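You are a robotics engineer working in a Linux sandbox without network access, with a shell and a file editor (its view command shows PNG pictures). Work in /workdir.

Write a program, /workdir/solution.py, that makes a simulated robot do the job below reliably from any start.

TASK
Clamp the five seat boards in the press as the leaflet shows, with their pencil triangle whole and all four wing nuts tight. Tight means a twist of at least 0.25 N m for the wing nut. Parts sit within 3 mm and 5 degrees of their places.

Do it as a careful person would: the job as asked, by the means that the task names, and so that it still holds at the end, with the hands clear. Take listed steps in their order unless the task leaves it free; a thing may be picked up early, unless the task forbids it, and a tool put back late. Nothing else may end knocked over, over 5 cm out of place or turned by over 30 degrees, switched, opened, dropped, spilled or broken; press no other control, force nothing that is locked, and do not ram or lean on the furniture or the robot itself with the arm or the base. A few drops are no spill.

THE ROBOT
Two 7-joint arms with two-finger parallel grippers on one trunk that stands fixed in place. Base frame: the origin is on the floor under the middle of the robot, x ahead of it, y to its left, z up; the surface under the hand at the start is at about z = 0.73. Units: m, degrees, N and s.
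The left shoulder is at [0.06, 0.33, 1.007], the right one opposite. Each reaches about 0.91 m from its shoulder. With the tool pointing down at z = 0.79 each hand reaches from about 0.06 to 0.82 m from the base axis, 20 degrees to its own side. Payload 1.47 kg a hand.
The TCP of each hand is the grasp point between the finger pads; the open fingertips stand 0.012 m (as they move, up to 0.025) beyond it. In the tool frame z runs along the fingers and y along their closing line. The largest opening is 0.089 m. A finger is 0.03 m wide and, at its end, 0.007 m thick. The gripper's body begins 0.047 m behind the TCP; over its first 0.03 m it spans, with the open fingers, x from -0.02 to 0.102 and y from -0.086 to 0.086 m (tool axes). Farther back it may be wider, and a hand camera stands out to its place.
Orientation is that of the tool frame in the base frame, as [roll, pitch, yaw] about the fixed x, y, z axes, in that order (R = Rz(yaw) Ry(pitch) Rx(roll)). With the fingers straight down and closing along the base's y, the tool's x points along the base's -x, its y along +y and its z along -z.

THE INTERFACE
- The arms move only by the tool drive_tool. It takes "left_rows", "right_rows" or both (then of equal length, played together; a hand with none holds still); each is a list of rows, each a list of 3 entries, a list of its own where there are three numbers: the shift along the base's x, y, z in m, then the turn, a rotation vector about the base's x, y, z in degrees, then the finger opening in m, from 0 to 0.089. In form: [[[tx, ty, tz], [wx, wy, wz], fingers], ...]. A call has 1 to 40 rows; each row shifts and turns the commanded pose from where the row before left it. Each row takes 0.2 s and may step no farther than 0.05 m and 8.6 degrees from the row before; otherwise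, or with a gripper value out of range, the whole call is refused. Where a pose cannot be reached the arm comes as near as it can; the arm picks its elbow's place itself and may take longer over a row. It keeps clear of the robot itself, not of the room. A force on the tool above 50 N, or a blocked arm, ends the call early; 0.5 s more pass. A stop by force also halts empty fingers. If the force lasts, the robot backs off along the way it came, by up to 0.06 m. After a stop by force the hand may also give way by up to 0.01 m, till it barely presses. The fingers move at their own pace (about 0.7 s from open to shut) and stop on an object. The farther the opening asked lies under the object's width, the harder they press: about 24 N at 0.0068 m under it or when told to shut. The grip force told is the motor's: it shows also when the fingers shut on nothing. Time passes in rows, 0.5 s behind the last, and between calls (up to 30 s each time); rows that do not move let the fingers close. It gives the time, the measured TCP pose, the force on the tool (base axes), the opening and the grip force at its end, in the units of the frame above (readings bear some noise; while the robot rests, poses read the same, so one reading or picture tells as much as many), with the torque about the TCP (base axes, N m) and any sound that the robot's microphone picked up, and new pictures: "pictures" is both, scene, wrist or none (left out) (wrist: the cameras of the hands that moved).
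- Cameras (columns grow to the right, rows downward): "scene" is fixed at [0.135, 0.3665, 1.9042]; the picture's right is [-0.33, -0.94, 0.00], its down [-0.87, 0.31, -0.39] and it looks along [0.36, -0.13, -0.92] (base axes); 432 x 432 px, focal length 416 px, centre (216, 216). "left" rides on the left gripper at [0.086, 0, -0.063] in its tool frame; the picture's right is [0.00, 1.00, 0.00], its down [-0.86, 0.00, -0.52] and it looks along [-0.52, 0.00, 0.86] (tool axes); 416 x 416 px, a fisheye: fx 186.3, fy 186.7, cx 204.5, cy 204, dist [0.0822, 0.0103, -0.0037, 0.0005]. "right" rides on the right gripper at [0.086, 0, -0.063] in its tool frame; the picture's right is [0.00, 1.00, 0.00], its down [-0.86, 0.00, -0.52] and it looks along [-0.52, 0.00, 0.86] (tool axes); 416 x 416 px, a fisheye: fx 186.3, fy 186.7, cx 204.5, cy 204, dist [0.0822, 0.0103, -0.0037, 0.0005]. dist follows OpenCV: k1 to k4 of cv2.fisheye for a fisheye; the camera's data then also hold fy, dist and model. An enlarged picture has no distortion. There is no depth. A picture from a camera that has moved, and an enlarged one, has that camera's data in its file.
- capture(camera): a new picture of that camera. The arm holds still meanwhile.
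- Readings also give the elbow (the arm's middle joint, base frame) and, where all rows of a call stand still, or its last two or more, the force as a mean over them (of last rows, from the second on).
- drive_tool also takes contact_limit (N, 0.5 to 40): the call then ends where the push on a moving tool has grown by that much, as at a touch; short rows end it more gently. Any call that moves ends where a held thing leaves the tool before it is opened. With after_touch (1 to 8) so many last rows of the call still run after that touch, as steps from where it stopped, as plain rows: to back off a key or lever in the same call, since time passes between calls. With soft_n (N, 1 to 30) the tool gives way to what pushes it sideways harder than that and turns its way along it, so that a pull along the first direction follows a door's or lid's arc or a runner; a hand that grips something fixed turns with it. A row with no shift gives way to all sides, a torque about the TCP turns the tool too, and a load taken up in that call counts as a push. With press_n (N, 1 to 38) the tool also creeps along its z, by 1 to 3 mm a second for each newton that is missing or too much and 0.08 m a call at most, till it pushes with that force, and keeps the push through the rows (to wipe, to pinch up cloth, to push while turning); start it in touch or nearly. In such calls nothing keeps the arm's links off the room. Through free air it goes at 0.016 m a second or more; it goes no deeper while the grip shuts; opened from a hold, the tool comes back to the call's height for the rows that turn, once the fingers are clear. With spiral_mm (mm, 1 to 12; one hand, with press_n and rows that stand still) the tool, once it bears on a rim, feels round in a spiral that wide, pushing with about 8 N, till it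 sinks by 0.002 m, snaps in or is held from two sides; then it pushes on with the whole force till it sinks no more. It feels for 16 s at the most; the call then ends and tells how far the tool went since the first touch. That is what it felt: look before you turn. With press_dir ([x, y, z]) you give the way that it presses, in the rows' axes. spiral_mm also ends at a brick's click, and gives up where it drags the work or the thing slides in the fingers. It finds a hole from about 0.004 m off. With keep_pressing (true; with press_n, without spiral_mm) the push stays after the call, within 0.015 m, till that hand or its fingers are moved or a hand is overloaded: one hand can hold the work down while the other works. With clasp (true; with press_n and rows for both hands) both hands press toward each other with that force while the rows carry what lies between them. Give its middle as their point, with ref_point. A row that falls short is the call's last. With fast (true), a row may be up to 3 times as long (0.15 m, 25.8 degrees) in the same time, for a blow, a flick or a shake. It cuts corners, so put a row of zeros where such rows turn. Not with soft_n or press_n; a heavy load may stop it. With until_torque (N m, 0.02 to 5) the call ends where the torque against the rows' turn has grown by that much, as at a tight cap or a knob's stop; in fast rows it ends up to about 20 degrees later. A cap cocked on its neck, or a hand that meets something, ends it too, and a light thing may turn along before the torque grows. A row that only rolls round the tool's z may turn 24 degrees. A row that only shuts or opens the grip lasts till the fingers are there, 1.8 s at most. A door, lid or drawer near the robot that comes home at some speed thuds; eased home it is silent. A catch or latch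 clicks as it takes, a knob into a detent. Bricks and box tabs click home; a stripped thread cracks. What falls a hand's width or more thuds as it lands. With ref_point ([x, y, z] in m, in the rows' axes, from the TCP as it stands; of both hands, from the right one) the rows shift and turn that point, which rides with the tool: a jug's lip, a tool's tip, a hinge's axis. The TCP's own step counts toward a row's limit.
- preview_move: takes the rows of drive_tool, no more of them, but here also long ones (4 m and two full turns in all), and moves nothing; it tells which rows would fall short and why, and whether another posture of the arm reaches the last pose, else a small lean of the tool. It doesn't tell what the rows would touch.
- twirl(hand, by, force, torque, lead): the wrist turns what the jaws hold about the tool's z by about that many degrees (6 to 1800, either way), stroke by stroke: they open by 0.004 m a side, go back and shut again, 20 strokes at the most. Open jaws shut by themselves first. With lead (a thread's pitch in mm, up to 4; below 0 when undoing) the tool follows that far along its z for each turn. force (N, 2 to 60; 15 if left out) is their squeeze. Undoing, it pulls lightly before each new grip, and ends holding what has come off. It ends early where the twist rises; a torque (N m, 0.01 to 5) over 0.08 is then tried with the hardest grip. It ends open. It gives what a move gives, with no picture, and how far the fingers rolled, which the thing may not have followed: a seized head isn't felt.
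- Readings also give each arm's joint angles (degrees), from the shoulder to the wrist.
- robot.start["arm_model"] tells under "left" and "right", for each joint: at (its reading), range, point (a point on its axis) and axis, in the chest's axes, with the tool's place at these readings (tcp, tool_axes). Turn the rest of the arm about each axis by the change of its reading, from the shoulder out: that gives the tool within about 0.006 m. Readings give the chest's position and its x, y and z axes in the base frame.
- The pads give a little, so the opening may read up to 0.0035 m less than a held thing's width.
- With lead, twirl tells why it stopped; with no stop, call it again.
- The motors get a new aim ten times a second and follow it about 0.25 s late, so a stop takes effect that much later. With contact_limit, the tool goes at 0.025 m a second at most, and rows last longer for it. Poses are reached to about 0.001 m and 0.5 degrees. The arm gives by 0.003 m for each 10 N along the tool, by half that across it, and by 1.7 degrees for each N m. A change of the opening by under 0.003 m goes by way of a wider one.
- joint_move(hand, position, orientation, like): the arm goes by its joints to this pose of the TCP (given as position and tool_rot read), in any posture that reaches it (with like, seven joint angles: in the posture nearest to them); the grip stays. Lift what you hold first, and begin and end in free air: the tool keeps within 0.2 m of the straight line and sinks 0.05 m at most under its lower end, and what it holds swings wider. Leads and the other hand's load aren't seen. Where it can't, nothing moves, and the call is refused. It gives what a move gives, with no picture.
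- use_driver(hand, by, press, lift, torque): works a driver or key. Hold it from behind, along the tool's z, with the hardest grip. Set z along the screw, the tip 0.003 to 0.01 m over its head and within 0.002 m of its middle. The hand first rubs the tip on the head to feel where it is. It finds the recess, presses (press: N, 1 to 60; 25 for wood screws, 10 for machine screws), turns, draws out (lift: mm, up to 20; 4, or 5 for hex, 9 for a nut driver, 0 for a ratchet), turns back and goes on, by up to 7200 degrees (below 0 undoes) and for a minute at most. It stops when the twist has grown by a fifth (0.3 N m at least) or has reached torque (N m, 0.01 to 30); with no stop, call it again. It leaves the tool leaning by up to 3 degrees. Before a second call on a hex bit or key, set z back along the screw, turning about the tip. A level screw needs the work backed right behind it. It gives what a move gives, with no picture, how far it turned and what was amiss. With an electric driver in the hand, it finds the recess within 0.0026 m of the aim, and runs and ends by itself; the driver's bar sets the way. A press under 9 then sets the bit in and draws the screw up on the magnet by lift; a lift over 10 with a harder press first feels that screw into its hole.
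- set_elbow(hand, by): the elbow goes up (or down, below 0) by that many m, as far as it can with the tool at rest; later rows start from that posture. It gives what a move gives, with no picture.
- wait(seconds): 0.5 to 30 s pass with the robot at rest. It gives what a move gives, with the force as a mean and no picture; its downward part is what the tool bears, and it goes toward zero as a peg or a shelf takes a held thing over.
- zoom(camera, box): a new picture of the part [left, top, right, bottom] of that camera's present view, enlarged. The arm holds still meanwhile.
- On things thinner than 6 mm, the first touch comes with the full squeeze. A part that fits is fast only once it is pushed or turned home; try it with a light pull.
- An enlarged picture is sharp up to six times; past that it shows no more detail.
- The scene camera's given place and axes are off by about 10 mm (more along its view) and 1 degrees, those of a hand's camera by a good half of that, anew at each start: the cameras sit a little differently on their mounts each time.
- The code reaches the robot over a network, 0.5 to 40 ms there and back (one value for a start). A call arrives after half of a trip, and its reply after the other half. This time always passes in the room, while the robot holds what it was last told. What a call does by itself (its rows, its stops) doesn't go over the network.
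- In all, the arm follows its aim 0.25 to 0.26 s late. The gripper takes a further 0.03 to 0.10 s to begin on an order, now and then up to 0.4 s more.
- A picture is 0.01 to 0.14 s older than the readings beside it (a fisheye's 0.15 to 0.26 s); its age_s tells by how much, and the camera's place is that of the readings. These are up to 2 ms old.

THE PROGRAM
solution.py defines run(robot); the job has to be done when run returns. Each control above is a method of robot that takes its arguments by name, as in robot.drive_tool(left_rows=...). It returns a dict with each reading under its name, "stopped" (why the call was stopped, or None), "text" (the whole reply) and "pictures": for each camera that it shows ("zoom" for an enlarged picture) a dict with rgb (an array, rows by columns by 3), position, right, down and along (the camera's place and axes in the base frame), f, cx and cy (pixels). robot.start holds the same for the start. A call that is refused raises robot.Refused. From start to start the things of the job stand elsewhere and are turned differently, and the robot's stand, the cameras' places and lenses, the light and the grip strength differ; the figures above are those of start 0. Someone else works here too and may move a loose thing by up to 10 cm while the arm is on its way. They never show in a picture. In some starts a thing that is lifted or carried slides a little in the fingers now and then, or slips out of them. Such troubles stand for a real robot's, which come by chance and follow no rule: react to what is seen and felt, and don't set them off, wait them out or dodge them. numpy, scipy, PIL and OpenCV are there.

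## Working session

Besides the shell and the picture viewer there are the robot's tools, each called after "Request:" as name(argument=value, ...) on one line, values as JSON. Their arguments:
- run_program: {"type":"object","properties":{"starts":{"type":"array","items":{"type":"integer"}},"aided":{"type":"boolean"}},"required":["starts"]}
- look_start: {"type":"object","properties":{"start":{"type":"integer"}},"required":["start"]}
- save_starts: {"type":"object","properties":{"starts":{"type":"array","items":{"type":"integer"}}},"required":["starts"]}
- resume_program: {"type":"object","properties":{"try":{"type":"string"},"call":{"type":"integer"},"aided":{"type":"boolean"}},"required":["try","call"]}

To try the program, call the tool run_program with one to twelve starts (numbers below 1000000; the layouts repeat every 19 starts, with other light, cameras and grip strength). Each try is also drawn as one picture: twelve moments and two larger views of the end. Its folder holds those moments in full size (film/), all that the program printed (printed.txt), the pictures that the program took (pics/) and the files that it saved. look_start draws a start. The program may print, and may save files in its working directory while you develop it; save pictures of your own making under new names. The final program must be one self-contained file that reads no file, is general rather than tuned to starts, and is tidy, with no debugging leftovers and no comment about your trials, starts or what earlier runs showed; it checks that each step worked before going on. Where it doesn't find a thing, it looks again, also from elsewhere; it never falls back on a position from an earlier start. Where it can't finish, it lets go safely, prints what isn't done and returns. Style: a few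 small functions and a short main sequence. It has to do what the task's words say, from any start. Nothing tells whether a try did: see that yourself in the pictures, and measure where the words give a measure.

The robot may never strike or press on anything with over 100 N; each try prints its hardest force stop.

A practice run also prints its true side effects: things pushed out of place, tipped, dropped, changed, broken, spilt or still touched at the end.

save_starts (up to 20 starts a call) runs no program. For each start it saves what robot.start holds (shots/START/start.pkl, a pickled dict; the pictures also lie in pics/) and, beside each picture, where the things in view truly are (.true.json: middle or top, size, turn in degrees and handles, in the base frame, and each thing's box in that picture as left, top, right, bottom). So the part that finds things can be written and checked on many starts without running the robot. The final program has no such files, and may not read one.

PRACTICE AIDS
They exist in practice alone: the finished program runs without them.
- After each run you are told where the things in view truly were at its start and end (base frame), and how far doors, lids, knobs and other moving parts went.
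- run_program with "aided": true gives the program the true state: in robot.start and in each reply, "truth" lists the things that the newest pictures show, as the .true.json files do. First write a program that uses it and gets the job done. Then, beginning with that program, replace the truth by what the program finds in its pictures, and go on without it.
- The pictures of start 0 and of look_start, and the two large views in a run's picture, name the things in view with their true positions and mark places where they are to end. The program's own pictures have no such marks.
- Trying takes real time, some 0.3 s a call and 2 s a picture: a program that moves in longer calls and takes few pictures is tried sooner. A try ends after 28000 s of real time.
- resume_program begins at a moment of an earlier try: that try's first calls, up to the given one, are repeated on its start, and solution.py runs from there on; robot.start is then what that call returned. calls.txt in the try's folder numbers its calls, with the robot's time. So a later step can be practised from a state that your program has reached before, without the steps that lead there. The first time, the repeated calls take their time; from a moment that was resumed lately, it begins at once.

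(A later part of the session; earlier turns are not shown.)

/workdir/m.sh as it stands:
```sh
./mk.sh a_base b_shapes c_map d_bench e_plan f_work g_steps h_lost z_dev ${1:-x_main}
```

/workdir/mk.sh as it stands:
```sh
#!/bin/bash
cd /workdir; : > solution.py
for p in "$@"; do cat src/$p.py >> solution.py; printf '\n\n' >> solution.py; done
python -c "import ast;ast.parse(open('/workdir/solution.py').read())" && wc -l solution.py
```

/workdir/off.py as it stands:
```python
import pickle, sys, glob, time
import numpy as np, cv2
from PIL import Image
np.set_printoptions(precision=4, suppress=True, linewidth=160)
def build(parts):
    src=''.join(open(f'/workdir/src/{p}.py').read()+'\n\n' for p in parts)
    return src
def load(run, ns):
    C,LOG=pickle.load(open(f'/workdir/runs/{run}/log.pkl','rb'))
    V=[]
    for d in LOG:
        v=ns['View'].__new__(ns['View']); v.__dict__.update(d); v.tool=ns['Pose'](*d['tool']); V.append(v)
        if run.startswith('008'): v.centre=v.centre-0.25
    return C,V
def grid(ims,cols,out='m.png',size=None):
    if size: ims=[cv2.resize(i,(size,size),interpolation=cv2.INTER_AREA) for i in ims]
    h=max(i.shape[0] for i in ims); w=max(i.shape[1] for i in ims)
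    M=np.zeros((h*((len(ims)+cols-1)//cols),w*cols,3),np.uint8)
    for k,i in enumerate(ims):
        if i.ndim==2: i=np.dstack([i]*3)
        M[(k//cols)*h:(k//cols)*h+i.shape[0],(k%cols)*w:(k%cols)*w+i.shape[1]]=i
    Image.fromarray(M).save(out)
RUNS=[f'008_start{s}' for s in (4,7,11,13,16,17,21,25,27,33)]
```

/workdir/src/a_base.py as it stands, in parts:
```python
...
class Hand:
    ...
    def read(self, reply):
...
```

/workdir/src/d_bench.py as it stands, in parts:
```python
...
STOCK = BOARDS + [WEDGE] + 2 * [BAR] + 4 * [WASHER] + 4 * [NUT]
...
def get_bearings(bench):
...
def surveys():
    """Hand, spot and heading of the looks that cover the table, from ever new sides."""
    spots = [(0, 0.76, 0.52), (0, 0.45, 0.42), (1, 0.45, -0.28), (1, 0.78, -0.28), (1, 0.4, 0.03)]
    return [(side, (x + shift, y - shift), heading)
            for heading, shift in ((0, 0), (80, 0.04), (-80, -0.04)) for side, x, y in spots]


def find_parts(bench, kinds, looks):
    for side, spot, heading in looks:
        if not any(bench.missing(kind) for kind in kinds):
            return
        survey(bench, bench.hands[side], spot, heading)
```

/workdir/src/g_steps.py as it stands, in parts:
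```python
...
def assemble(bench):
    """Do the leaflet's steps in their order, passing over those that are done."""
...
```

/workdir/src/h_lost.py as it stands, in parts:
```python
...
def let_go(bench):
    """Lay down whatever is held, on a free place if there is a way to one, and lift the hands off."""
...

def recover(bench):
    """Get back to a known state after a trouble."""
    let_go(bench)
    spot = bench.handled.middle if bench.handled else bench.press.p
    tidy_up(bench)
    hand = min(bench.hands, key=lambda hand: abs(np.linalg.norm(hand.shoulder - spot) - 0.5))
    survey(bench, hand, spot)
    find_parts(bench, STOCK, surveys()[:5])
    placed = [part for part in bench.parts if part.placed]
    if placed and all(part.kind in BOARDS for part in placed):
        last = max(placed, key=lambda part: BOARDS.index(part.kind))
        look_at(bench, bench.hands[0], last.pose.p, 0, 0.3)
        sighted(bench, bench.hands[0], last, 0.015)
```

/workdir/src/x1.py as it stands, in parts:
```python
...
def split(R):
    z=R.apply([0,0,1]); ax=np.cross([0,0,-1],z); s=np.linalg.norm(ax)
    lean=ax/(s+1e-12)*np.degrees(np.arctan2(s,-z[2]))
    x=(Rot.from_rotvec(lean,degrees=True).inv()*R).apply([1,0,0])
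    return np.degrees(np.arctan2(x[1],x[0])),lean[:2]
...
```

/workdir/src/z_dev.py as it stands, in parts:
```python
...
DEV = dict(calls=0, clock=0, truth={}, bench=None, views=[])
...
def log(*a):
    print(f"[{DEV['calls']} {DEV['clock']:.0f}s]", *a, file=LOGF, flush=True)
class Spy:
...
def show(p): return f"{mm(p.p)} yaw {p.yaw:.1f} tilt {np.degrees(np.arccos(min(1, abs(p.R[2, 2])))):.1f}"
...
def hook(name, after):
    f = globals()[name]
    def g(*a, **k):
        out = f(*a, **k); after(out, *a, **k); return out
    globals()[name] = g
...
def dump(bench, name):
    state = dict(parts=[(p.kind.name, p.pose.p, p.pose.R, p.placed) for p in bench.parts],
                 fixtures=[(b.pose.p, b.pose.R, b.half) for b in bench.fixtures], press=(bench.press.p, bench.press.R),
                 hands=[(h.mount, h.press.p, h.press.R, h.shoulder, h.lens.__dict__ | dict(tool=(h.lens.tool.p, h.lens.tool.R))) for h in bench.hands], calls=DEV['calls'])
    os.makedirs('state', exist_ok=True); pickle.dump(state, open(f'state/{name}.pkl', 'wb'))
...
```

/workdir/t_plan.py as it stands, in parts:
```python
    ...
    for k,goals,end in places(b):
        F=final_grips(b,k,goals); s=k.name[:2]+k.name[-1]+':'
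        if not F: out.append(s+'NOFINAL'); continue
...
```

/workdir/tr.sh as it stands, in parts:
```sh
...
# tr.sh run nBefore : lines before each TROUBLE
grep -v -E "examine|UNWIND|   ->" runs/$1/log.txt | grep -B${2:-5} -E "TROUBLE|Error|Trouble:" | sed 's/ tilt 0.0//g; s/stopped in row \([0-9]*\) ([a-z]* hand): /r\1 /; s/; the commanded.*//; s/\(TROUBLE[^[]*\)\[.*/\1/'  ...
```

```bash
cd /workdir && cat > src/i_main.py <<'EOF'
# ---------------------------------------------------------------- the job

def attempt(robot, step, *arguments):
    """Run a step. Returns what went wrong, or None."""
    try:
        step(*arguments)
    except (Trouble, robot.Refused) as trouble:
        log('TROUBLE', trouble, '@', where(trouble))
        return str(trouble)
    return None


def do_job(bench, after_trouble):
    if after_trouble:
        let_go(bench)
    if not all(hand.press for hand in bench.hands):
        get_bearings(bench)
        find_parts(bench, STOCK, surveys())
    elif after_trouble:
        take_stock(bench)
    assemble(bench)


def report(bench, trouble):
    placed = collections.Counter(part.kind for part in bench.parts if part.placed)
    left = [kind.name for kind in (collections.Counter(STOCK) - placed).elements()]
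    print(f"Not finished: {trouble}.")
    print(f"Not yet in place: {', '.join(left) or 'nothing'}. The wing nuts are not yet tight.")


def run(robot):
    bench, troubles = Bench(robot), []
    while trouble := attempt(robot, do_job, bench, bool(troubles)):
        troubles.append(trouble)
        if len(troubles) == 40 or troubles[-6:] == [trouble] * 6:
            report(bench, trouble)
            break
    for _ in range(3):
        attempt(robot, let_go, bench)
    for hand in bench.hands:
        attempt(robot, park, bench, hand)
EOF
cat > src/x_main.py <<'EOF'
def where(e):
    bench = DEV['bench']
    if bench.fixtures and all(h.press for h in bench.hands): dump(bench, f"t{DEV['calls']}")
    print('T', sum(p.placed for p in bench.parts), str(e).replace('the ', '')[-32:], end='; ')
    return ' '.join(f.name for f in traceback.extract_tb(e.__traceback__)[2:])
START = int(os.getcwd().split('start')[-1].split('/')[0]) if 'start' in os.getcwd() else 0
RNG = np.random.default_rng(START)
_drive = Hand.drive
def dropping_drive(self, poses, openings=None, **options):
    hold = DEV['bench'].hold
    if hold and not hasattr(hold, 'fate'):
        hold.fate = RNG.random() < DEV.get('rate', {}).get(hold.part.kind.name.split()[0], 0) and DEV.get('budget', 0) > 0
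    if hold and hold.fate and self.opening == 0 and len(poses) > 12 and not options:
        k = max(3, int(RNG.uniform(0.5, 1.0) * len(poses))); hold.fate = False; DEV['budget'] -= 1
        w = self.width + 0.005
        _drive(self, poses[:k + 1], [0] * (k - 1) + [w] * 2)
        _drive(self, [self.pose] * 3, [0] * 3)
        self.stopped = 'the held thing left the tool (forced)'; log('FORCED DROP', show(hold.pose))
        return False
    return _drive(self, poses, openings, **options)
Hand.drive = dropping_drive
_part_at = part_at
def part_at(bench, kind, goals):
    part = _part_at(bench, kind, goals)
    if not part:
        k = sum(p.placed for p in bench.parts); dump(bench, f'step{k}'); log('STEP', k, kind.name)
    return part
_Bench = Bench
def Bench(robot):
    DEV['bench'] = _Bench(robot); return DEV['bench']
hook('tighten_all', lambda out, bench: (dump(bench, 'end'), print('done', DEV['clock'])))
_run = run
def run(robot):
    if 1000 <= START < 2000:
        DEV.update(budget=7, rate=dict(board=0.2, wedge=0.5, bar=0.4, washer=0.3, wing=0.4))
    try:
        _run(Spy(robot))
    except Exception as e:
        log(traceback.format_exc()); print('ERR', repr(e))
EOF
echo './mk.sh a_base b_shapes c_map d_bench e_plan f_work g_steps h_lost i_main z_dev ${1:-x_main}' > m.sh
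python - <<'EOF'
def sub(f,a,b,n=1):
    s=open(f).read(); assert s.count(a)>=1,(f,a); assert n==0 or s.count(a)==n,(f,a,s.count(a)); open(f,'w').write(s.replace(a,b))
sub('src/h_lost.py','''def recover(bench):
    """Get back to a known state after a trouble."""
    let_go(bench)
''','''def take_stock(bench):
    """Get back to a known state after a trouble."""
''')
EOF
sed -i 's/final_grips(b,k,goals)/final_plans(b,b.loose(k),goals,square_grips(k))/' t_plan.py; ./m.sh; (OMP_NUM_THREADS=1 timeout 560 python t_plan.py 0 1 2 3 4 5 6 7 8 9 > /tmp/c1.txt 2>&1 &  OMP_NUM_THREADS=1 timeout 560 python t_plan.py 10 11 12 13 14 15 16 17 18 > /tmp/c2.txt 2>&1; wait); cat /tmp/c1.txt /tmp/c2.txt
```

```text
2093 solution.py
0 4s bo1:l0s0 bo2:**[0.81 0.59]r0.790y87 bo3:l0s0 bo4:l0s0 bo5:l0s0 wee:r47w>l0 bar:l16s31 bar:r16s31 war:l0 war:l8 war:r0>l0 war:r8 wit:l0 wit:l8 wit:l0 wit:r0
1 5s bo1:l0s0 bo2:**[0.8 0.5]r0.760y-83 bo3:l0s0 bo4:l0s0 bo5:l0s0 wee:r0 bar:l16s31 bar:r16s31 war:l0 war:r8 war:r0>l0 war:r40>r0 wit:l0 wit:r8 wit:r0>l0 wit:r16>r0
2 2s bo1:l0s0 bo2:**[0.88 0.41]r0.829y119 bo3:r0s0 bo4:l0s0 bo5:l0s0 wee:r0 bar:r32s-3 bar:r0s56 war:l0 war:r0 war:l0 war:r0 wit:l0 wit:r0 wit:r8 wit:r8
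3 4s bo1:l0s0 bo2:**[0.89 0.44]r0.838y50 bo3:l0s0 bo4:l0s0 bo5:l0s0 wee:r0 bar:l0s56 bar:r0s56 war:l0 war:r8 war:r0>l0 war:r16>l0 wit:l0 wit:r8 wit:r0>l0 wit:r0
4 2s bo1:l0s0 bo2:**[0.84 0.4 ]r0.782y-78 bo3:l0s0 bo4:l0s0 bo5:l0s0 wee:r0 bar:l32s-3 bar:r0s56 war:l0 war:r0 war:r8 war:r0 wit:l0 wit:r0 wit:r8 wit:r32>l0
5 3s bo1:l0s0 bo2:l24s-31>l0s0 bo3:l0s0 bo4:l0s0 bo5:l0s0 wee:r40w>r0 bar:l32s-3 bar:r16s31 war:l0 war:r8 war:l0 war:r0 wit:l0 wit:r8 wit:r0>l0 wit:r0
6 3s bo1:l0s0 bo2:**[0.83 0.54]r0.802y-94 bo3:l8s4 bo4:l0s16 bo5:l0s0 wee:r16k12>l0 bar:l16s31 bar:r16s31 war:l0 war:r16 war:r0>l0 war:**[ 0.84 -0.06]r0.826y178 wit:l0 wit:r16 wit:r0>l0 wit:r0
7 3s bo1:l0s0 bo2:**[0.81 0.48]r0.766y-86 bo3:l0s0 bo4:**[0.91 0.51]r0.865y104 bo5:l0s0 wee:r40>l0 bar:l16s31 bar:r16s31 war:l0 war:r8 war:l0 war:r0 wit:l0 wit:r8 wit:r0>l0 wit:r0
8 4s bo1:l0s0 bo2:l40s-22>l0s0 bo3:l0s0 bo4:l0s0 bo5:l0s0 wee:r8 bar:l32s-3 bar:r16s31 war:l0 war:l24 war:l0 war:r47>r0 wit:l8 wit:r24 wit:r0>l0 wit:r0
9 3s bo1:l0s0 bo2:**[0.84 0.33]r0.776y-71 bo3:l0s0 bo4:l0s0 bo5:l8s4 wee:r53>r0 bar:r24s28 bar:r16s31 war:l0 war:r0 war:l0 war:r0 wit:r0>l0 wit:r0 wit:r0 wit:r8
10 4s bo1:l0s0 bo2:**[0.83 0.45]r0.784y-76 bo3:l0s0 bo4:l0s0 bo5:l0s0 wee:r0 bar:l32s-3 bar:r0s56 war:l0 war:r8 war:r0>l0 war:r0 wit:l0 wit:r8 wit:r0>l0 wit:r8
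11 2s bo1:l0s0 bo2:**[0.84 0.41]r0.780y-102 bo3:r0s0 bo4:l0s0 bo5:l0s0 wee:r0 bar:r32s-3 bar:r0s56 war:l0 war:r0 war:l0 war:r0 wit:l0 wit:r0 wit:r8 wit:r40k15>l0
12 5s bo1:l0s0 bo2:l40s6>l0s0 bo3:l0s0 bo4:l0s0 bo5:l0s0 wee:r0 bar:l0s56 bar:r16s31 war:l8 war:r8 war:r0>l0 war:r16>r0 wit:l0 wit:r8 wit:l0 wit:r0
13 3s bo1:l0s0 bo2:l32s34>l0s0 bo3:l0s0 bo4:l0s0 bo5:l0s0 wee:r0 bar:l16s31 bar:r16s31 war:l0 war:r8 war:l0 war:r0 wit:l0 wit:r8 wit:r0>l0 wit:r40k-45>l0
14 5s bo1:l0s0 bo2:l47s-57>l0s0 bo3:l-8s28 bo4:l0s0 bo5:l0s0 wee:r0 bar:l0s-56 bar:r16s31 war:l0 war:r8 war:r0>l0 war:r32>r0 wit:l8 wit:r8 wit:r0>l0 wit:r16>r0
15 5s bo1:l0s0 bo2:**[0.82 0.5 ]r0.777y-80 bo3:l0s0 bo4:l0s0 bo5:l0s0 wee:r47k34>l0 bar:l16s31 bar:r16s31 war:l0 war:r8 war:r0>l0 war:r16>r0 wit:l0 wit:r8 wit:l0 wit:r0
16 3s bo1:l0s0 bo2:**[0.92 0.44]r0.861y77 bo3:l0s0 bo4:l0s0 bo5:l0s0 wee:r67>l0 bar:l32s-3 bar:r0s56 war:l0 war:r0 war:l0 war:r16>r0 wit:l0 wit:r0 wit:r8 wit:r0
17 3s bo1:l0s0 bo2:**[0.84 0.39]r0.787y-79 bo3:r0s0 bo4:l0s0 bo5:l0s0 wee:r0 bar:r32s-3 bar:r16s31 war:r0>l0 war:r0 war:r8 war:r0 wit:l0 wit:r0 wit:l0 wit:r0
18 3s bo1:l0s0 bo2:l40s-70>l0s0 bo3:l-8s-12>r0s0 bo4:l0s0 bo5:l0s0 wee:r8 bar:r32s3 bar:r16s31 war:l0 war:r0 war:r8 war:r0 wit:l0 wit:r0 wit:l0 wit:r47>r0
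```

```bash
cd /workdir && python - <<'EOF'
def sub(f,a,b,n=1):
    s=open(f).read(); assert s.count(a)>=1,(f,a); assert n==0 or s.count(a)==n,(f,a,s.count(a)); open(f,'w').write(s.replace(a,b))
sub('src/x_main.py',"""    return ' '.join(f.name""","""    DEV['n'] = DEV.get('n', 0) + 1
    if DEV['n'] > 16 or DEV['clock'] > 4500: raise RuntimeError('dev cap')
    return ' '.join(f.name""")
EOF
./m.sh
```

```text
2095 solution.py
```

Request:
run_program(starts=[1000,1001,1002,1003], aided=true)

```text
start 1000: the program ran to its end; ended at 1975 s after 1037 calls; force stops 0; side effects: none; picture: runs/022_start1000/film.png
truly, at the start (base frame, m): seat board middle [0.667, 0.481, 0.74], turned 0.0 degrees; seat board middle [0.871, 0.561, 0.74], turned 131.0 degrees; seat board middle [0.431, 0.468, 0.74], turned 11.0 degrees; seat board middle [0.733, 0.472, 0.74], turned 180.0 degrees; seat board middle [0.577, 0.498, 0.74], turned -1.0 degrees; wedge block middle [0.584, -0.365, 0.753], turned 8.0 degrees; clamping bar middle [0.459, 0.151, 0.743], turned -85.0 degrees; clamping bar middle [0.665, -0.128, 0.743], turned 1.0 degrees; thick washer middle [0.424, -0.392, 0.734], turned 16.0 degrees; thick washer middle [0.653, -0.269, 0.734], turned 161.0 degrees; thick washer middle [0.499, -0.271, 0.734], turned -50.0 degrees; thick washer middle [0.789, -0.065, 0.734], turned 56.0 degrees; wing nut middle [0.306, -0.001, 0.741], turned 41.0 degrees; wing nut middle [0.728, -0.343, 0.741], turned 143.0 degrees; wing nut middle [0.447, -0.153, 0.741], turned -174.0 degrees; wing nut middle [0.451, -0.062, 0.741], turned -150.0 degrees
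truly, at the end (base frame, m): seat board middle [0.645, 0.248, 0.762], turned -90.0 degrees; seat board middle [0.644, 0.206, 0.762], turned -90.0 degrees; seat board middle [0.644, 0.162, 0.762], turned -90.0 degrees; seat board middle [0.645, 0.116, 0.762], turned -90.0 degrees; seat board middle [0.645, 0.074, 0.762], turned -90.0 degrees; wedge block middle [0.643, 0.036, 0.775], turned 90.0 degrees; clamping bar middle [0.57, 0.147, 0.785], turned 90.0 degrees; clamping bar middle [0.721, 0.148, 0.785], turned -90.0 degrees; thick washer middle [0.57, 0.298, 0.802], turned 72.0 degrees; thick washer middle [0.72, -0.004, 0.802], turned -179.0 degrees; thick washer middle [0.72, 0.299, 0.802], turned 17.0 degrees; thick washer middle [0.571, -0.005, 0.802], turned 78.0 degrees; wing nut middle [0.72, -0.005, 0.816], turned -1.0 degrees; wing nut middle [0.57, -0.005, 0.816], turned 157.0 degrees; wing nut middle [0.57, 0.299, 0.817], turned -177.0 degrees; wing nut middle [0.72, 0.299, 0.817], turned 159.0 degrees
T 1 mmanded pose is now measured one; T 3 d: held thing left tool (forced); T 3 board 4 is not where it was; T 6 d: held thing left tool (forced); T 6 d: held thing left tool (forced); T 10 d: held thing left tool (forced); T 11 d: held thing left tool (forced); T 12 d: held thing left tool (forced); T 12 d: held thing left tool (forced); done 1968.0

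start 1001: the program ran to its end; ended at 1372 s after 947 calls; force stops 0; side effects: none; picture: runs/022_start1001/film.png
truly, at the start (base frame, m): seat board middle [0.66, 0.52, 0.74], turned -1.0 degrees; seat board middle [0.886, 0.508, 0.74], turned 128.0 degrees; seat board middle [0.424, 0.303, 0.74], turned -48.0 degrees; seat board middle [0.731, 0.516, 0.74], turned -177.0 degrees; seat board middle [0.578, 0.477, 0.74], turned -4.0 degrees; wedge block middle [0.405, -0.358, 0.753], turned -53.0 degrees; clamping bar middle [0.66, -0.093, 0.743], turned 1.0 degrees; clamping bar middle [0.657, -0.147, 0.743], turned 0.0 degrees; thick washer middle [0.423, -0.237, 0.734], turned 136.0 degrees; thick washer middle [0.569, -0.297, 0.734], turned -132.0 degrees; thick washer middle [0.446, 0.043, 0.734], turned -11.0 degrees; thick washer middle [0.748, -0.241, 0.734], turned -49.0 degrees; wing nut middle [0.553, -0.218, 0.741], turned 163.0 degrees; wing nut middle [0.857, -0.106, 0.741], turned -84.0 degrees; wing nut middle [0.437, -0.122, 0.741], turned 86.0 degrees; wing nut middle [0.659, -0.248, 0.741], turned -61.0 degrees
truly, at the end (base frame, m): seat board middle [0.646, 0.248, 0.762], turned -90.0 degrees; seat board middle [0.644, 0.206, 0.762], turned -90.0 degrees; seat board middle [0.645, 0.162, 0.762], turned -90.0 degrees; seat board middle [0.644, 0.116, 0.762], turned -90.0 degrees; seat board middle [0.644, 0.074, 0.762], turned -90.0 degrees; wedge block middle [0.613, -0.099, 0.77], turned -25.0 degrees; clamping bar middle [0.3, 0.041, 0.743], turned 90.0 degrees; clamping bar middle [0.377, 0.014, 0.743], turned 86.0 degrees; thick washer middle [0.423, -0.237, 0.734], turned 136.0 degrees; thick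 washer middle [0.569, -0.297, 0.734], turned -132.0 degrees; thick washer middle [0.446, 0.042, 0.734], turned -11.0 degrees; thick washer middle [0.748, -0.241, 0.734], turned -49.0 degrees; wing nut middle [0.553, -0.218, 0.741], turned 163.0 degrees; wing nut middle [0.875, -0.109, 0.741], turned -146.0 degrees; wing nut middle [0.438, -0.129, 0.741], turned 90.0 degrees; wing nut middle [0.659, -0.248, 0.741], turned -61.0 degrees
T 1 d: held thing left tool (forced); T 1 d: held thing left tool (forced); T 2 d: held thing left tool (forced); T 2 d: held thing left tool (forced); T 5 d: held thing left tool (forced); T 5 d: held thing left tool (forced); T 5 wedge did not come along; T 5 art does not come to lie upright; T 5 art does not come to lie upright; T 5 art does not come to lie upright; T 5 d: held thing left tool (forced); T 5 wedge is not where it was; T 5 wedge is not where it was; T 5 wedge has moved; T 5 wedge has moved; T 5 wedge has moved; T 5 wedge has moved; ERR RuntimeError('dev cap')

start 1002: the program ran to its end; ended at 1069 s after 640 calls; force stops 0; side effects: none; picture: runs/022_start1002/film.png
truly, at the start (base frame, m): seat board middle [0.664, 0.48, 0.74], turned 2.0 degrees; seat board middle [0.9, 0.493, 0.74], turned -123.0 degrees; seat board middle [0.317, 0.432, 0.74], turned -37.0 degrees; seat board middle [0.733, 0.472, 0.74], turned 180.0 degrees; seat board middle [0.539, 0.484, 0.74], turned 30.0 degrees; wedge block middle [0.662, -0.416, 0.753], turned 81.0 degrees; clamping bar middle [0.587, -0.081, 0.743], turned 6.0 degrees; clamping bar middle [0.405, -0.169, 0.743], turned 180.0 degrees; thick washer middle [0.774, -0.35, 0.734], turned -91.0 degrees; thick washer middle [0.864, -0.121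, 0.734], turned -43.0 degrees; thick washer middle [0.48, 0.044, 0.734], turned -162.0 degrees; thick washer middle [0.767, -0.28, 0.734], turned -42.0 degrees; wing nut middle [0.395, -0.333, 0.741], turned -122.0 degrees; wing nut middle [0.644, -0.202, 0.741], turned 25.0 degrees; wing nut middle [0.804, -0.128, 0.741], turned -166.0 degrees; wing nut middle [0.516, -0.243, 0.741], turned 167.0 degrees
truly, at the end (base frame, m): seat board middle [0.645, 0.248, 0.762], turned -90.0 degrees; seat board middle [0.645, 0.206, 0.762], turned -90.0 degrees; seat board middle [0.646, 0.162, 0.762], turned -90.0 degrees; seat board middle [0.644, 0.116, 0.762], turned -90.0 degrees; seat board middle [0.645, 0.074, 0.762], turned -90.0 degrees; wedge block middle [0.645, 0.036, 0.775], turned 90.0 degrees; clamping bar middle [0.571, 0.147, 0.785], turned 90.0 degrees; clamping bar middle [0.719, 0.148, 0.785], turned 90.0 degrees; thick washer middle [0.721, -0.006, 0.802], turned -69.0 degrees; thick washer middle [0.864, -0.121, 0.734], turned -43.0 degrees; thick washer middle [0.72, 0.3, 0.802], turned -113.0 degrees; thick washer middle [0.544, 0.321, 0.756], turned -8.0 degrees; wing nut middle [0.395, -0.333, 0.741], turned -122.0 degrees; wing nut middle [0.644, -0.202, 0.741], turned 25.0 degrees; wing nut middle [0.804, -0.128, 0.741], turned -166.0 degrees; wing nut middle [0.516, -0.243, 0.741], turned 167.0 degrees
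T 5 d: held thing left tool (forced); T 9 mmanded pose is now measured one; T 10 d: held thing left tool (forced); T 10 d: held thing left tool (forced); T 10 washer has moved; T 10 washer has moved; T 10 d: held thing left tool (forced); T 10 d: held thing left tool (forced); T 10 washer is not where it was; T 10 washer is not where it was; T 10 washer is not where it was; T 10 washer is not where it was; T 10 washer is not where it was; T 10 washer is not where it was; Not finished: the washer is not where it was.
Not yet in place: washer, washer, wing nut, wing nut, wing nut, wing nut. The wing nuts are not yet tight.

start 1003: the program ran to its end; ended at 431 s after 309 calls; force stops 0; side effects: none; picture: runs/022_start1003/film.png
truly, at the start (base frame, m): seat board middle [0.453, 0.482, 0.74], turned -147.0 degrees; seat board middle [0.819, 0.497, 0.74], turned -170.0 degrees; seat board middle [0.403, 0.228, 0.74], turned -169.0 degrees; seat board middle [0.73, 0.458, 0.74], turned -171.0 degrees; seat board middle [0.601, 0.473, 0.74], turned 10.0 degrees; wedge block middle [0.901, -0.128, 0.753], turned 47.0 degrees; clamping bar middle [0.668, -0.092, 0.743], turned -2.0 degrees; clamping bar middle [0.657, -0.147, 0.743], turned 0.0 degrees; thick washer middle [0.318, -0.046, 0.734], turned -71.0 degrees; thick washer middle [0.643, -0.341, 0.734], turned 56.0 degrees; thick washer middle [0.813, -0.318, 0.734], turned -175.0 degrees; thick washer middle [0.72, -0.228, 0.734], turned 7.0 degrees; wing nut middle [0.423, 0.032, 0.741], turned 123.0 degrees; wing nut middle [0.739, -0.352, 0.741], turned -165.0 degrees; wing nut middle [0.558, -0.21, 0.741], turned -118.0 degrees; wing nut middle [0.324, -0.151, 0.741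], turned 125.0 degrees
truly, at the end (base frame, m): seat board middle [0.479, 0.283, 0.754], turned 176.0 degrees; seat board middle [0.819, 0.497, 0.74], turned -170.0 degrees; seat board middle [0.341, 0.159, 0.74], turned -179.0 degrees; seat board middle [0.73, 0.458, 0.74], turned -171.0 degrees; seat board middle [0.601, 0.473, 0.74], turned 10.0 degrees; wedge block middle [0.901, -0.128, 0.753], turned 47.0 degrees; clamping bar middle [0.668, -0.092, 0.743], turned -2.0 degrees; clamping bar middle [0.657, -0.147, 0.743], turned 0.0 degrees; thick washer middle [0.318, -0.046, 0.734], turned -71.0 degrees; thick washer middle [0.643, -0.341, 0.734], turned 56.0 degrees; thick washer middle [0.813, -0.318, 0.734], turned -175.0 degrees; thick washer middle [0.72, -0.228, 0.734], turned 7.0 degrees; wing nut middle [0.423, 0.032, 0.741], turned 123.0 degrees; wing nut middle [0.739, -0.352, 0.741], turned -165.0 degrees; wing nut middle [0.558, -0.21, 0.741], turned -118.0 degrees; wing nut middle [0.324, -0.151, 0.741], turned 125.0 degrees
T 0 d: held thing left tool (forced); T 0 mmanded pose is now measured one; T 0 board 1 did not come along; T 0 board 1 has moved; T 0 board 1 has moved; T 0 board 1 has moved; T 0 board 1 has moved; T 0 board 1 has moved; T 0 board 1 has moved; Not finished: the board 1 has moved.
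Not yet in place: board 1, board 2, board 3, board 4, board 5, wedge, bar, bar, washer, washer, washer, washer, wing nut, wing nut, wing nut, wing nut. The wing nuts are not yet tight.
```

```bash
cd /workdir; sed -n '/FORCED/,$p' runs/022_start1003/log.txt | grep -v -E "examine|UNWIND|   ->|survey" | sed 's/ tilt 0.0//g; s/stopped in row \([0-9]*\) ([a-z]* hand): /r\1 /; s/; the commanded.*//' | cut -c1-210 | head -60
```

```text
[101 125s] FORCED DROP [530.8, 268.5, 826.2] yaw -63.1 tilt 3.8
[101 125s] TROUBLE the left hand was stopped: the held thing left the tool (forced) @ assemble lay_board put_in into_tray bring travel move
[113 139s] HUNT board 1 [530.5, 269.1, 750.0] 0.7 0.99 [505.0, 281.1, 747.3] yaw -93.5 tilt 46.5 None
[113 139s] RELAY board 3 right pitch 0 at [-0.0, -0.0, 30.1] open 0.070 skew 0 from [403.9, 227.9, 730.0] yaw -78.8 [340.0, 160.0, 730.0] yaw -90.0
[119 156s] sighted True board 3 1.00 [403.3, 227.6, 730.0] yaw -79.2
[124 160s] sighted True board 3 1.00 [402.5, 227.9, 730.0] yaw -79.2
[126 163s]    stop: r7 the held thing left the tool
[126 163s] TROUBLE the right hand was stopped: r7 the held thing left the tool
[139 184s] HUNT board 3 [381.3, 201.5, 750.0] 0.76 0.99 [404.5, 228.1, 730.6] yaw 101.9 tilt 2.1 None
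[139 184s] RELAY board 3 right pitch 0 at [-0.0, -0.0, 30.1] open 0.070 skew 0 from [404.5, 228.1, 730.0] yaw -78.1 [340.0, 160.0, 730.0] yaw -90.0
[144 200s] sighted True board 3 1.00 [405.3, 227.8, 730.0] yaw -78.7
[149 203s] sighted True board 3 1.00 [404.7, 228.4, 730.0] yaw -78.5
[154 209s]    in hand 1.0 [0.0, 0.2, -0.5] [ 0.   -0.58  0.  ] moved 0.6 board 3 1.00 [340.1, 160.0, 758.4] yaw -90.1 tilt 0.6
[156 211s]    stop: r5 touch; the 
[156 211s]    lowered [0.4, -0.2, -0.0] [-0.6  0.2 -1.4]
[161 214s] sighted True board 3 0.93 [340.0, 161.6, 730.0] yaw -89.5
[161 214s] DRAG board 1 [505.0, 281.1, 747.3] yaw -93.5 tilt 46.5 [-49.7, 5.5, 0.0] 0.0
[167 222s] sighted True board 1 0.87 [505.0, 281.4, 747.3] yaw -93.5 tilt 46.5
[169 225s]    stop: r6 touch; the c
[169 225s]    touch [-0.8, 1.2, -0.2] [0.  0.  0.5]
[170 228s]    dragged [-49.4, 6.1, -0.9] [-0.4 -0.4  3.1]
[174 230s] sighted False board 1 0.52 [467.5, 284.9, 747.3] yaw -93.3 tilt 46.5
[174 230s] TROUBLE the board 1 did not come along @ take_stock tidy_up put_right bring_nearer drag
[186 245s] HUNT board 1 [448.0, 287.3, 754.2] 0.75 0.99 [468.9, 283.8, 754.7] yaw 86.6 tilt 89.9 None
[186 245s] TURN board 1 left pitch 0 at [36.7, 10.5, 10.0] open 0.038 skew 0 from [488.8, 282.6, 754.7] yaw -93.4 tilt 89.9 [491.3, 405.0, 840.0] yaw 150.0 tilt 90.0
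[190 260s] sighted True board 1 0.95 [489.2, 282.4, 754.7] yaw -93.7 tilt 89.9
[195 263s] sighted False board 1 0.00 [488.3, 283.0, 754.7] yaw -93.4 tilt 89.9
[195 263s] TROUBLE the board 1 has moved @ take_stock tidy_up put_right relay take
[207 277s] HUNT board 1 [479.2, 283.0, 754.7] 0.72 0.94 [488.8, 282.3, 754.7] yaw 86.5 tilt 90.0 None
[207 277s] TURN board 1 left pitch -0 at [36.7, -10.5, 10.0] open 0.038 skew 0 from [488.8, 282.3, 754.7] yaw 86.5 tilt 90.0 [508.7, 395.0, 840.0] yaw -30.0 tilt 90.0
[211 288s] sighted True board 1 0.99 [488.3, 282.2, 754.7] yaw 86.4 tilt 90.0
[217 292s] sighted False board 1 0.00 [489.1, 281.8, 754.7] yaw 86.6 tilt 90.0
[217 292s] TROUBLE the board 1 has moved @ take_stock tidy_up put_right relay take
[229 311s] HUNT board 1 [478.3, 282.9, 754.7] 0.72 0.96 [468.9, 283.5, 754.7] yaw 86.5 tilt 89.9 None
[229 311s] TURN board 1 left pitch -0 at [36.7, -10.5, 10.0] open 0.038 skew 0 from [488.9, 282.3, 754.7] yaw 86.5 tilt 89.9 [508.7, 395.0, 840.0] yaw -30.0 tilt 90.0
[233 321s] sighted True board 1 0.97 [488.5, 282.0, 754.7] yaw 86.4 tilt 89.9
[238 324s] sighted False board 1 0.00 [489.9, 281.7, 754.7] yaw 86.9 tilt 89.9
[238 324s] TROUBLE the board 1 has moved @ take_stock tidy_up put_right relay take
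[250 343s] HUNT board 1 [478.6, 282.6, 754.7] 0.75 0.98 [468.8, 283.5, 754.5] yaw 86.5 tilt 89.9 None
[250 343s] TURN board 1 left pitch -0 at [36.7, -10.5, 10.0] open 0.038 skew 0 from [488.8, 282.3, 754.4] yaw 86.5 tilt 89.9 [508.7, 395.0, 840.0] yaw -30.0 tilt 90.0
[254 353s] sighted True board 1 0.99 [488.4, 282.0, 754.4] yaw 86.4 tilt 89.9
[259 356s] sighted False board 1 0.00 [489.5, 281.6, 754.4] yaw 86.8 tilt 89.9
[259 356s] TROUBLE the board 1 has moved @ take_stock tidy_up put_right relay take
[271 374s] HUNT board 1 [478.5, 282.6, 754.5] 0.73 0.95 [488.9, 282.5, 754.6] yaw 86.5 tilt 89.9 None
[271 374s] TURN board 1 left pitch -0 at [36.7, -10.5, 10.0] open 0.038 skew 0 from [488.9, 282.5, 754.6] yaw 86.5 tilt 89.9 [508.7, 395.0, 840.0] yaw -30.0 tilt 90.0
[275 385s] sighted True board 1 0.99 [488.3, 281.9, 754.6] yaw 86.4 tilt 89.9
[280 388s] sighted False board 1 0.00 [489.0, 281.5, 754.6] yaw 86.7 tilt 89.9
[280 388s] TROUBLE the board 1 has moved @ take_stock tidy_up put_right relay take
[292 406s] HUNT board 1 [478.3, 282.6, 754.6] 0.72 0.96 [488.9, 282.3, 754.8] yaw 86.5 tilt 89.9 None
[292 406s] TURN board 1 left pitch -0 at [36.7, -10.5, 10.0] open 0.038 skew 0 from [488.9, 282.3, 754.8] yaw 86.5 tilt 89.9 [508.7, 395.0, 840.0] yaw -30.0 tilt 90.0
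[296 416s] sighted True board 1 0.97 [488.8, 282.3, 754.8] yaw 86.4 tilt 89.9
[301 420s] sighted False board 1 0.00 [489.1, 281.7, 754.8] yaw 86.7 tilt 89.9
[301 420s] TROUBLE the board 1 has moved @ take_stock tidy_up put_right relay take
```

```bash
cd /workdir && cat > lt.sh <<'EOF'
#!/bin/bash
# lt.sh run fromcall tocall [width]
awk -v a=$2 -v b=$3 '{c=substr($1,2)+0; if (substr($1,1,1)!="[" || (c>=a && c<=b)) print}' runs/$1/log.txt | grep -v -E "examine|UNWIND|   ->|survey" | sed 's/ tilt 0.0//g; s/stopped in row \([0-9]*\) ([a-z]* hand): /r\1 /; s/; the commanded.*//; s/touch; .*/touch/; s/ None$//; s/\.[0-9]\([],]\)/\1/g; s/, /,/g; s/ [0-9]*s\]/]/; s/the held thing left the tool/LEFT/; s/take_stock tidy_up/../' | cut -c1-${4:-170}
EOF
chmod +x lt.sh; grep -n "STEP 5" runs/022_start1001/log.txt | head -1; grep TROUBLE runs/022_start1001/log.txt | cut -c1-60 | sed -n 5,17p; ./lt.sh 022_start1001 400 760 | grep -v "sighted True" | head -90
```

```text
195:[453 583s] STEP 5 wedge
[466 606s] TROUBLE the right hand was stopped: the held thin
[490 663s] TROUBLE the right hand was stopped: the held thin
[512 709s] TROUBLE the wedge did not come along @ take_stock
[594 829s] TROUBLE a fallen part does not come to lie uprigh
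[666 926s] TROUBLE a fallen part does not come to lie uprigh
[738 1026s] TROUBLE a fallen part does not come to lie uprig
[791 1103s] TROUBLE the right hand was stopped: the held thi
[805 1131s] TROUBLE the wedge is not where it was @ take_sto
[876 1230s] TROUBLE the wedge is not where it was @ assemble
[893 1262s] TROUBLE the wedge has moved @ take_stock tidy_up
[910 1296s] TROUBLE the wedge has moved @ take_stock tidy_up
[929 1332s] TROUBLE the wedge has moved @ take_stock tidy_up
    log('TROUBLE', trouble, '@', where(trouble))
[406]    in hand 0.99 [0,0,-2] [-0.   -0.41  0.  ] moved 1.6 board 4 0.99 [650,91,793] yaw 0.4 tilt 3.4
[409]    stop: r3 touch
[409]    lowered [-0,-0,-0] [ 1.5 -0.9 -0]
[416]    stop: r22 touch
[416]    pushed [-2,1,-0] [ 0.4 -1.2  1]
[422]    gap [-1,0,0]
[422] STEP 4 board 5
[422] TAKE board 5 left pitch 0 at [0,0,36] open 0.062 skew 0 from [578,477,730] yaw 86.4 [645,57,752] yaw 0.0
[437]    in hand 0.99 [0,0,-0] [-0.   -0.23 -0.  ] moved 0.4 board 5 0.99 [652,57,797] yaw 0.4 tilt 3.8
[440]    stop: r4 touch
[440]    lowered [-0,-1,0] [-0.5 -1.5  0]
[447]    stop: r19 touch
[447]    pushed [0,1,1] [ 0.3 -1.7  0]
[453]    gap [-1,0,0]
[453] STEP 5 wedge
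[453] TAKE wedge right pitch 0 at [0,0,52] open 0.048 skew 0 from [405,-357,730] yaw 36.7 [645,36,752] yaw 0.0
[466] FORCED DROP [559,-119,768] yaw 0.0 tilt 0.1
[466] TROUBLE the right hand was stopped: LEFT (forced) @ assemble lay put_in into_gap bring travel move
[478] HUNT wedge [559,-119,750] 0.71 0.96 [538,-135,768] yaw 4.4 tilt 81.7
[478] RELAY bar right pitch 0 at [55,0,38] open 0.039 skew 0 from [657,-146,730] yaw -0.1 [380,40,730] yaw 90.0
[490] FORCED DROP [378,31,759] yaw 88.3 tilt 0.2
[490] TROUBLE the right hand was stopped: LEFT (forced) @ .. put_right bring_nearer <genexpr> bring_nearer relay set_down bring travel move
[503] HUNT bar [378,31,750] 0.8 0.99 [376,14,730] yaw 85.9 tilt 1.9
[503] DRAG wedge [538,-135,768] yaw -175.6 tilt 81.7 [20,0,0] 0.0
[509]    touch [0,-1,-0] [-0.6 -0.2  0. ]
[510]    dragged [20,-0,-5] [-4.2 -0.6  8]
[512] sighted False wedge 0.53 [556,-126,768] yaw -179.5 tilt 81.7
[512] TROUBLE the wedge did not come along @ .. put_right bring_nearer loosen drag
[524] HUNT wedge [557,-105,750] 0.7 0.96 [556,-128,771] yaw -0.6 tilt 88.9
[524] DRAG wedge [556,-128,771] yaw 179.4 tilt 88.9 [20,0,0] 0.0
[528]    stop: r8 touch
[528]    touch [0,-1,-2] [ 0.1 -0.3  0]
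[529]    dragged [21,-0,-2] [-2.6 -0.1  7]
[531] DRAG wedge [575,-127,771] yaw 179.7 tilt 88.9 [20,0,0] 0.0
[535]    stop: r7 touch
[535]    touch [0,0,-2] [-0.6  0.2  0]
[536]    dragged [21,0,-2] [ 0.  -0.5  6]
[538] DRAG wedge [596,-126,771] yaw 179.8 tilt 88.9 [20,0,0] 0.0
[542]    stop: r8 touch
[542]    touch [1,0,-2] [-0.5  0.   0]
[543]    dragged [21,1,-2] [-1.9 -0.5  6]
[545] DRAG wedge [616,-125,771] yaw 178.9 tilt 88.9 [20,0,0] 0.0
[549]    stop: r7 touch
[549]    touch [0,0,-2] [-0.2  0.6  0]
[550]    dragged [19,1,-2] [-2.9 -0.6  7]
[552] DRAG wedge [634,-123,771] yaw 179.3 tilt 88.9 [20,0,0] 0.0
[556]    stop: r7 touch
[556]    touch [0,1,-2] [0.3 0.3 0]
[557]    dragged [19,2,-2] [-3.8 -1.1  7]
[559] DRAG wedge [653,-122,771] yaw 179.6 tilt 88.9 [20,0,0] 0.0
[563]    stop: r7 touch
[563]    touch [-0,-0,-2] [ 0.5 -0.6  0]
[564]    dragged [20,1,-2] [-2.6 -0.1  6]
[566] DRAG wedge [673,-121,771] yaw 179.9 tilt 88.9 [20,0,0] 0.0
[570]    stop: r7 touch
[570]    touch [2,-1,-2] [ 0.2  0.8 -0]
[571]    dragged [22,-0,-2] [-1.7 -0.4  7]
[573] DRAG wedge [693,-120,771] yaw 179.8 tilt 88.9 [20,0,0] 0.0
[577]    stop: r8 touch
[577]    touch [-0,0,-2] [ 0.3 -0.6 -0]
[578]    dragged [19,1,-2] [-3.4 -0.2  8]
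[580] DRAG wedge [713,-120,771] yaw 179.8 tilt 88.9 [20,0,0] 0.0
[584]    stop: r8 touch
[584]    touch [-0,1,-2] [-1.   1.   0]
[585]    dragged [20,1,-2] [-3.6 -0.2  6]
[587] DRAG wedge [732,-120,771] yaw 179.6 tilt 88.9 [20,0,0] 8.0
[591]    stop: r8 touch
[591]    touch [0,-1,-2] [ 0.1 -1.4  0]
[592]    dragged [21,-0,-2] [-2.8 -0.7  7]
[594] TROUBLE a fallen part does not come to lie upright @ ..
[596] DRAG wedge [752,-119,771] yaw 179.7 tilt 88.9 [20,0,0] 16.0
[600]    touch [-0,-1,-2] [ 0.5 -0.1  0]
[601]    dragged [19,0,-2] [-4.7 -0.3  8. ]
[603] DRAG wedge [767,-117,771] yaw 179.8 tilt 88.9 [20,0,0] 16.0
[607]    stop: r8 touch
[607]    touch [1,-1,-2] [-1.   0.1  1]
[608]    dragged [21,-1,-2] [-5.1 -1.4  9]
[610] DRAG wedge [773,-116,771] yaw -179.7 tilt 88.9 [20,0,0] 16.0
[614]    stop: r7 touch
[614]    touch [0,1,-2] [ 0.  -0.5  0]
[615]    dragged [21,2,-2] [-2.4 -0.3  8]
[617] DRAG wedge [787,-115,771] yaw -179.2 tilt 88.9 [20,0,0] 24.0
[621]    touch [-0,0,-2] [-0.4  0.1  1. ]
[622]    dragged [19,1,-2] [-4.  -1.6  8]
[624] DRAG wedge [800,-114,771] yaw -178.7 tilt 88.9 [20,0,0] 24.0
[628]    stop: r8 touch
[628]    touch [0,0,-2] [-1.3 -0.2  0]
[629]    dragged [19,0,-2] [-3.2 -0.7  8]
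[631] DRAG wedge [811,-113,771] yaw -178.6 tilt 88.9 [20,0,0] 24.0
[635]    stop: r8 touch
```

```bash
cd /workdir && cat fitm.py; ./lt.sh 022_start1002 395 580 | head -70
```

```text
import cv2, glob, sys, numpy as np
args=[a for a in sys.argv[1:] if ':' in a]; S=float(([a for a in sys.argv[1:] if ':' not in a] or [0.75])[0])
tiles=[]
for a in args:
    f=glob.glob(f'runs/{a.split(":")[0]}/fits/{int(a.split(":")[1]):04d}*')[0]; im=cv2.imread(f)
    for k in range(im.shape[1]//416):
        t=cv2.resize(im[:,416*k:416*k+416],None,fx=S,fy=S,interpolation=cv2.INTER_AREA)
        if k==0: cv2.putText(t,a.split('start')[1]+' '+f.split('_')[-1][:-4],(3,14),0,.5,(255,255,255),2)
        tiles.append(t)
n=int(1260/tiles[0].shape[1])
while len(tiles)%n: tiles.append(tiles[0]*0)
cv2.imwrite('m.png',np.vstack([np.hstack(tiles[k:k+n]) for k in range(0,len(tiles),n)]))
[405] HUNT washer [759,-267,750] 0.88 1.0 [764,-278,730] yaw -52.6 tilt 0.5
[408] sighted True wing nut 0.83 [643,-202,730] yaw 24.6
[409] sighted True wing nut 0.77 [803,-128,730] yaw 13.8
[410] sighted True washer 1.00 [764,-279,730] yaw -47.6
[411] sighted True washer 1.00 [774,-350,730] yaw -14.6
[412] sighted True washer 1.00 [863,-121,730] yaw -14.5
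[412] STEP 9 washer
[412] TAKE washer right pitch 8 at [3,0,28] open 0.044 skew 0 from [774,-350,730] yaw -14.6 [720,-5,798] yaw 10.0
[414] sighted True washer 0.61 [773,-350,730] yaw -14.6
[417] sighted True washer 0.97 [773,-349,730] yaw -14.6
[421]    in hand 1.0 [1,0,1] [-0.   -0.69 -0.  ] moved 0.3 washer 1.00 [721,-5,842] yaw 10.1 tilt 0.7
[423]    stop: r5 touch
[423]    lowered [0,0,16] [ 0.1  0.7 -0]
[424]    stop: r3 it sank and bears again,or is held from two sides; the com
[424]    spiral [-0,-0,-0] [-0.4 -0.4  2]
[425]    lowered [0,-0,-0] [-4.1 -2.3  5]
[428] sighted True washer 0.63 [720,-6,798] yaw 10.1
[428] STEP 10 washer
[428] RELAY washer right pitch 0 at [-0,0,26] open 0.044 skew 0 from [764,-279,730] yaw -47.6 [460,-0,730] yaw 0.0
[431] sighted True washer 1.00 [764,-278,730] yaw -47.6
[434] sighted True washer 0.98 [764,-278,730] yaw -47.6
[438] FORCED DROP [605,-90,769] yaw -35.5 tilt 0.3
[438] TROUBLE the right hand was stopped: LEFT (forced) @ assemble lay put_in fetch <genexpr> bring_nearer relay set_down bring travel move
[450] HUNT washer [605,-90,750] 0.9 1.0 [616,-98,730] yaw -12.5 tilt 0.5
[453] sighted True wing nut 0.83 [643,-203,730] yaw 24.6
[454] sighted True wing nut 0.83 [515,-244,730] yaw 166.7
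[455] sighted True washer 1.00 [616,-98,730] yaw -7.5
[455] STEP 10 washer
[455] TAKE washer left pitch 0 at [0,0,26] open 0.044 skew 0 from [616,-98,730] yaw -7.5 [570,298,798] yaw 30.0
[458] sighted True washer 1.00 [616,-97,730] yaw -7.5
[461] sighted True washer 0.98 [616,-97,730] yaw -7.5
[464]    NOTE heard: thud
[465] FORCED DROP [590,337,828] yaw 39.4 tilt 0.4
[465] TROUBLE the left hand was stopped: LEFT (forced) @ assemble lay put_in over_stud bring travel move
[476] HUNT washer [590,337,750] 0.59 0.96 [585,346,730] yaw -29.6 tilt 1.3
[479] sighted True washer 1.00 [585,346,730] yaw -24.6
[479] STEP 10 washer
[479] TAKE washer left pitch 0 at [-0,-0,26] open 0.044 skew 0 from [585,346,730] yaw -24.6 [570,298,798] yaw -110.0
[481] sighted True washer 0.77 [585,346,730] yaw -24.6
[484] sighted False washer 0.08 [585,345,730] yaw -24.6
[484] TROUBLE the washer has moved @ assemble lay put_in fetch take
[496] HUNT washer [585,346,750] 0.56 0.96 [585,346,738] yaw 175.1 tilt 1.2
[499] sighted True washer 1.00 [585,346,730] yaw 170.1
[499] STEP 10 washer
[499] TAKE washer left pitch 0 at [0,-0,26] open 0.044 skew 0 from [585,346,730] yaw 170.1 [570,298,798] yaw 90.0
[501] sighted True washer 0.83 [585,346,730] yaw 170.1
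[504] sighted False washer 0.06 [585,345,730] yaw 170.1
[504] TROUBLE the washer has moved @ assemble lay put_in fetch take
[516] HUNT washer [585,346,750] 0.61 0.96 [585,346,730] yaw 159.1 tilt 2.1
[519] sighted True washer 1.00 [585,346,730] yaw 164.1
[519] STEP 10 washer
[519] TAKE washer left pitch 0 at [-0,-0,26] open 0.044 skew 0 from [585,346,730] yaw 164.1 [570,298,798] yaw -120.0
[521] sighted True washer 1.00 [585,347,730] yaw 164.1
[524] sighted True washer 1.00 [585,347,730] yaw 164.1
[527] FORCED DROP [600,355,798] yaw -166.0 tilt 0.3
[527] TROUBLE the left hand was stopped: LEFT (forced) @ assemble lay put_in over_stud bring travel move
[539] HUNT washer [600,355,750] 0.76 0.92 [596,355,738] yaw -26.5 tilt 1.8
[542] sighted True washer 1.00 [596,355,730] yaw -31.5
[542] STEP 10 washer
[542] TAKE washer left pitch 0 at [-0,0,26] open 0.044 skew 0 from [596,355,730] yaw -31.5 [570,298,798] yaw -90.0
[544] sighted True washer 1.00 [596,355,730] yaw -31.5
[547] sighted True washer 0.87 [595,355,730] yaw -31.5
[551] FORCED DROP [561,305,826] yaw -88.3
[551] TROUBLE the left hand was stopped: LEFT (forced) @ assemble lay put_in over_stud bring travel move
[562] HUNT washer [561,305,750] 0.62 0.99 [543,320,752] yaw -42.1 tilt 1.4
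[562] RELAY washer left pitch 0 at [-0,0,26] open 0.044 skew 0 from [543,320,752] yaw -37.1 tilt 1.4 [460,200,730] yaw -30.0
[564] sighted False washer 0.00 [543,320,752] yaw -37.1 tilt 1.4
[564] TROUBLE the washer is not where it was @ .. put_right bring_nearer relay take
[576] HUNT washer [543,320,750] 0.63 0.98 [543,320,760] yaw 155.8 tilt 0.5
[576] RELAY washer left pitch 0 at [0,0,26] open 0.044 skew 0 from [543,320,752] yaw 150.8 tilt 0.5 [460,200,730] yaw 0.0
```

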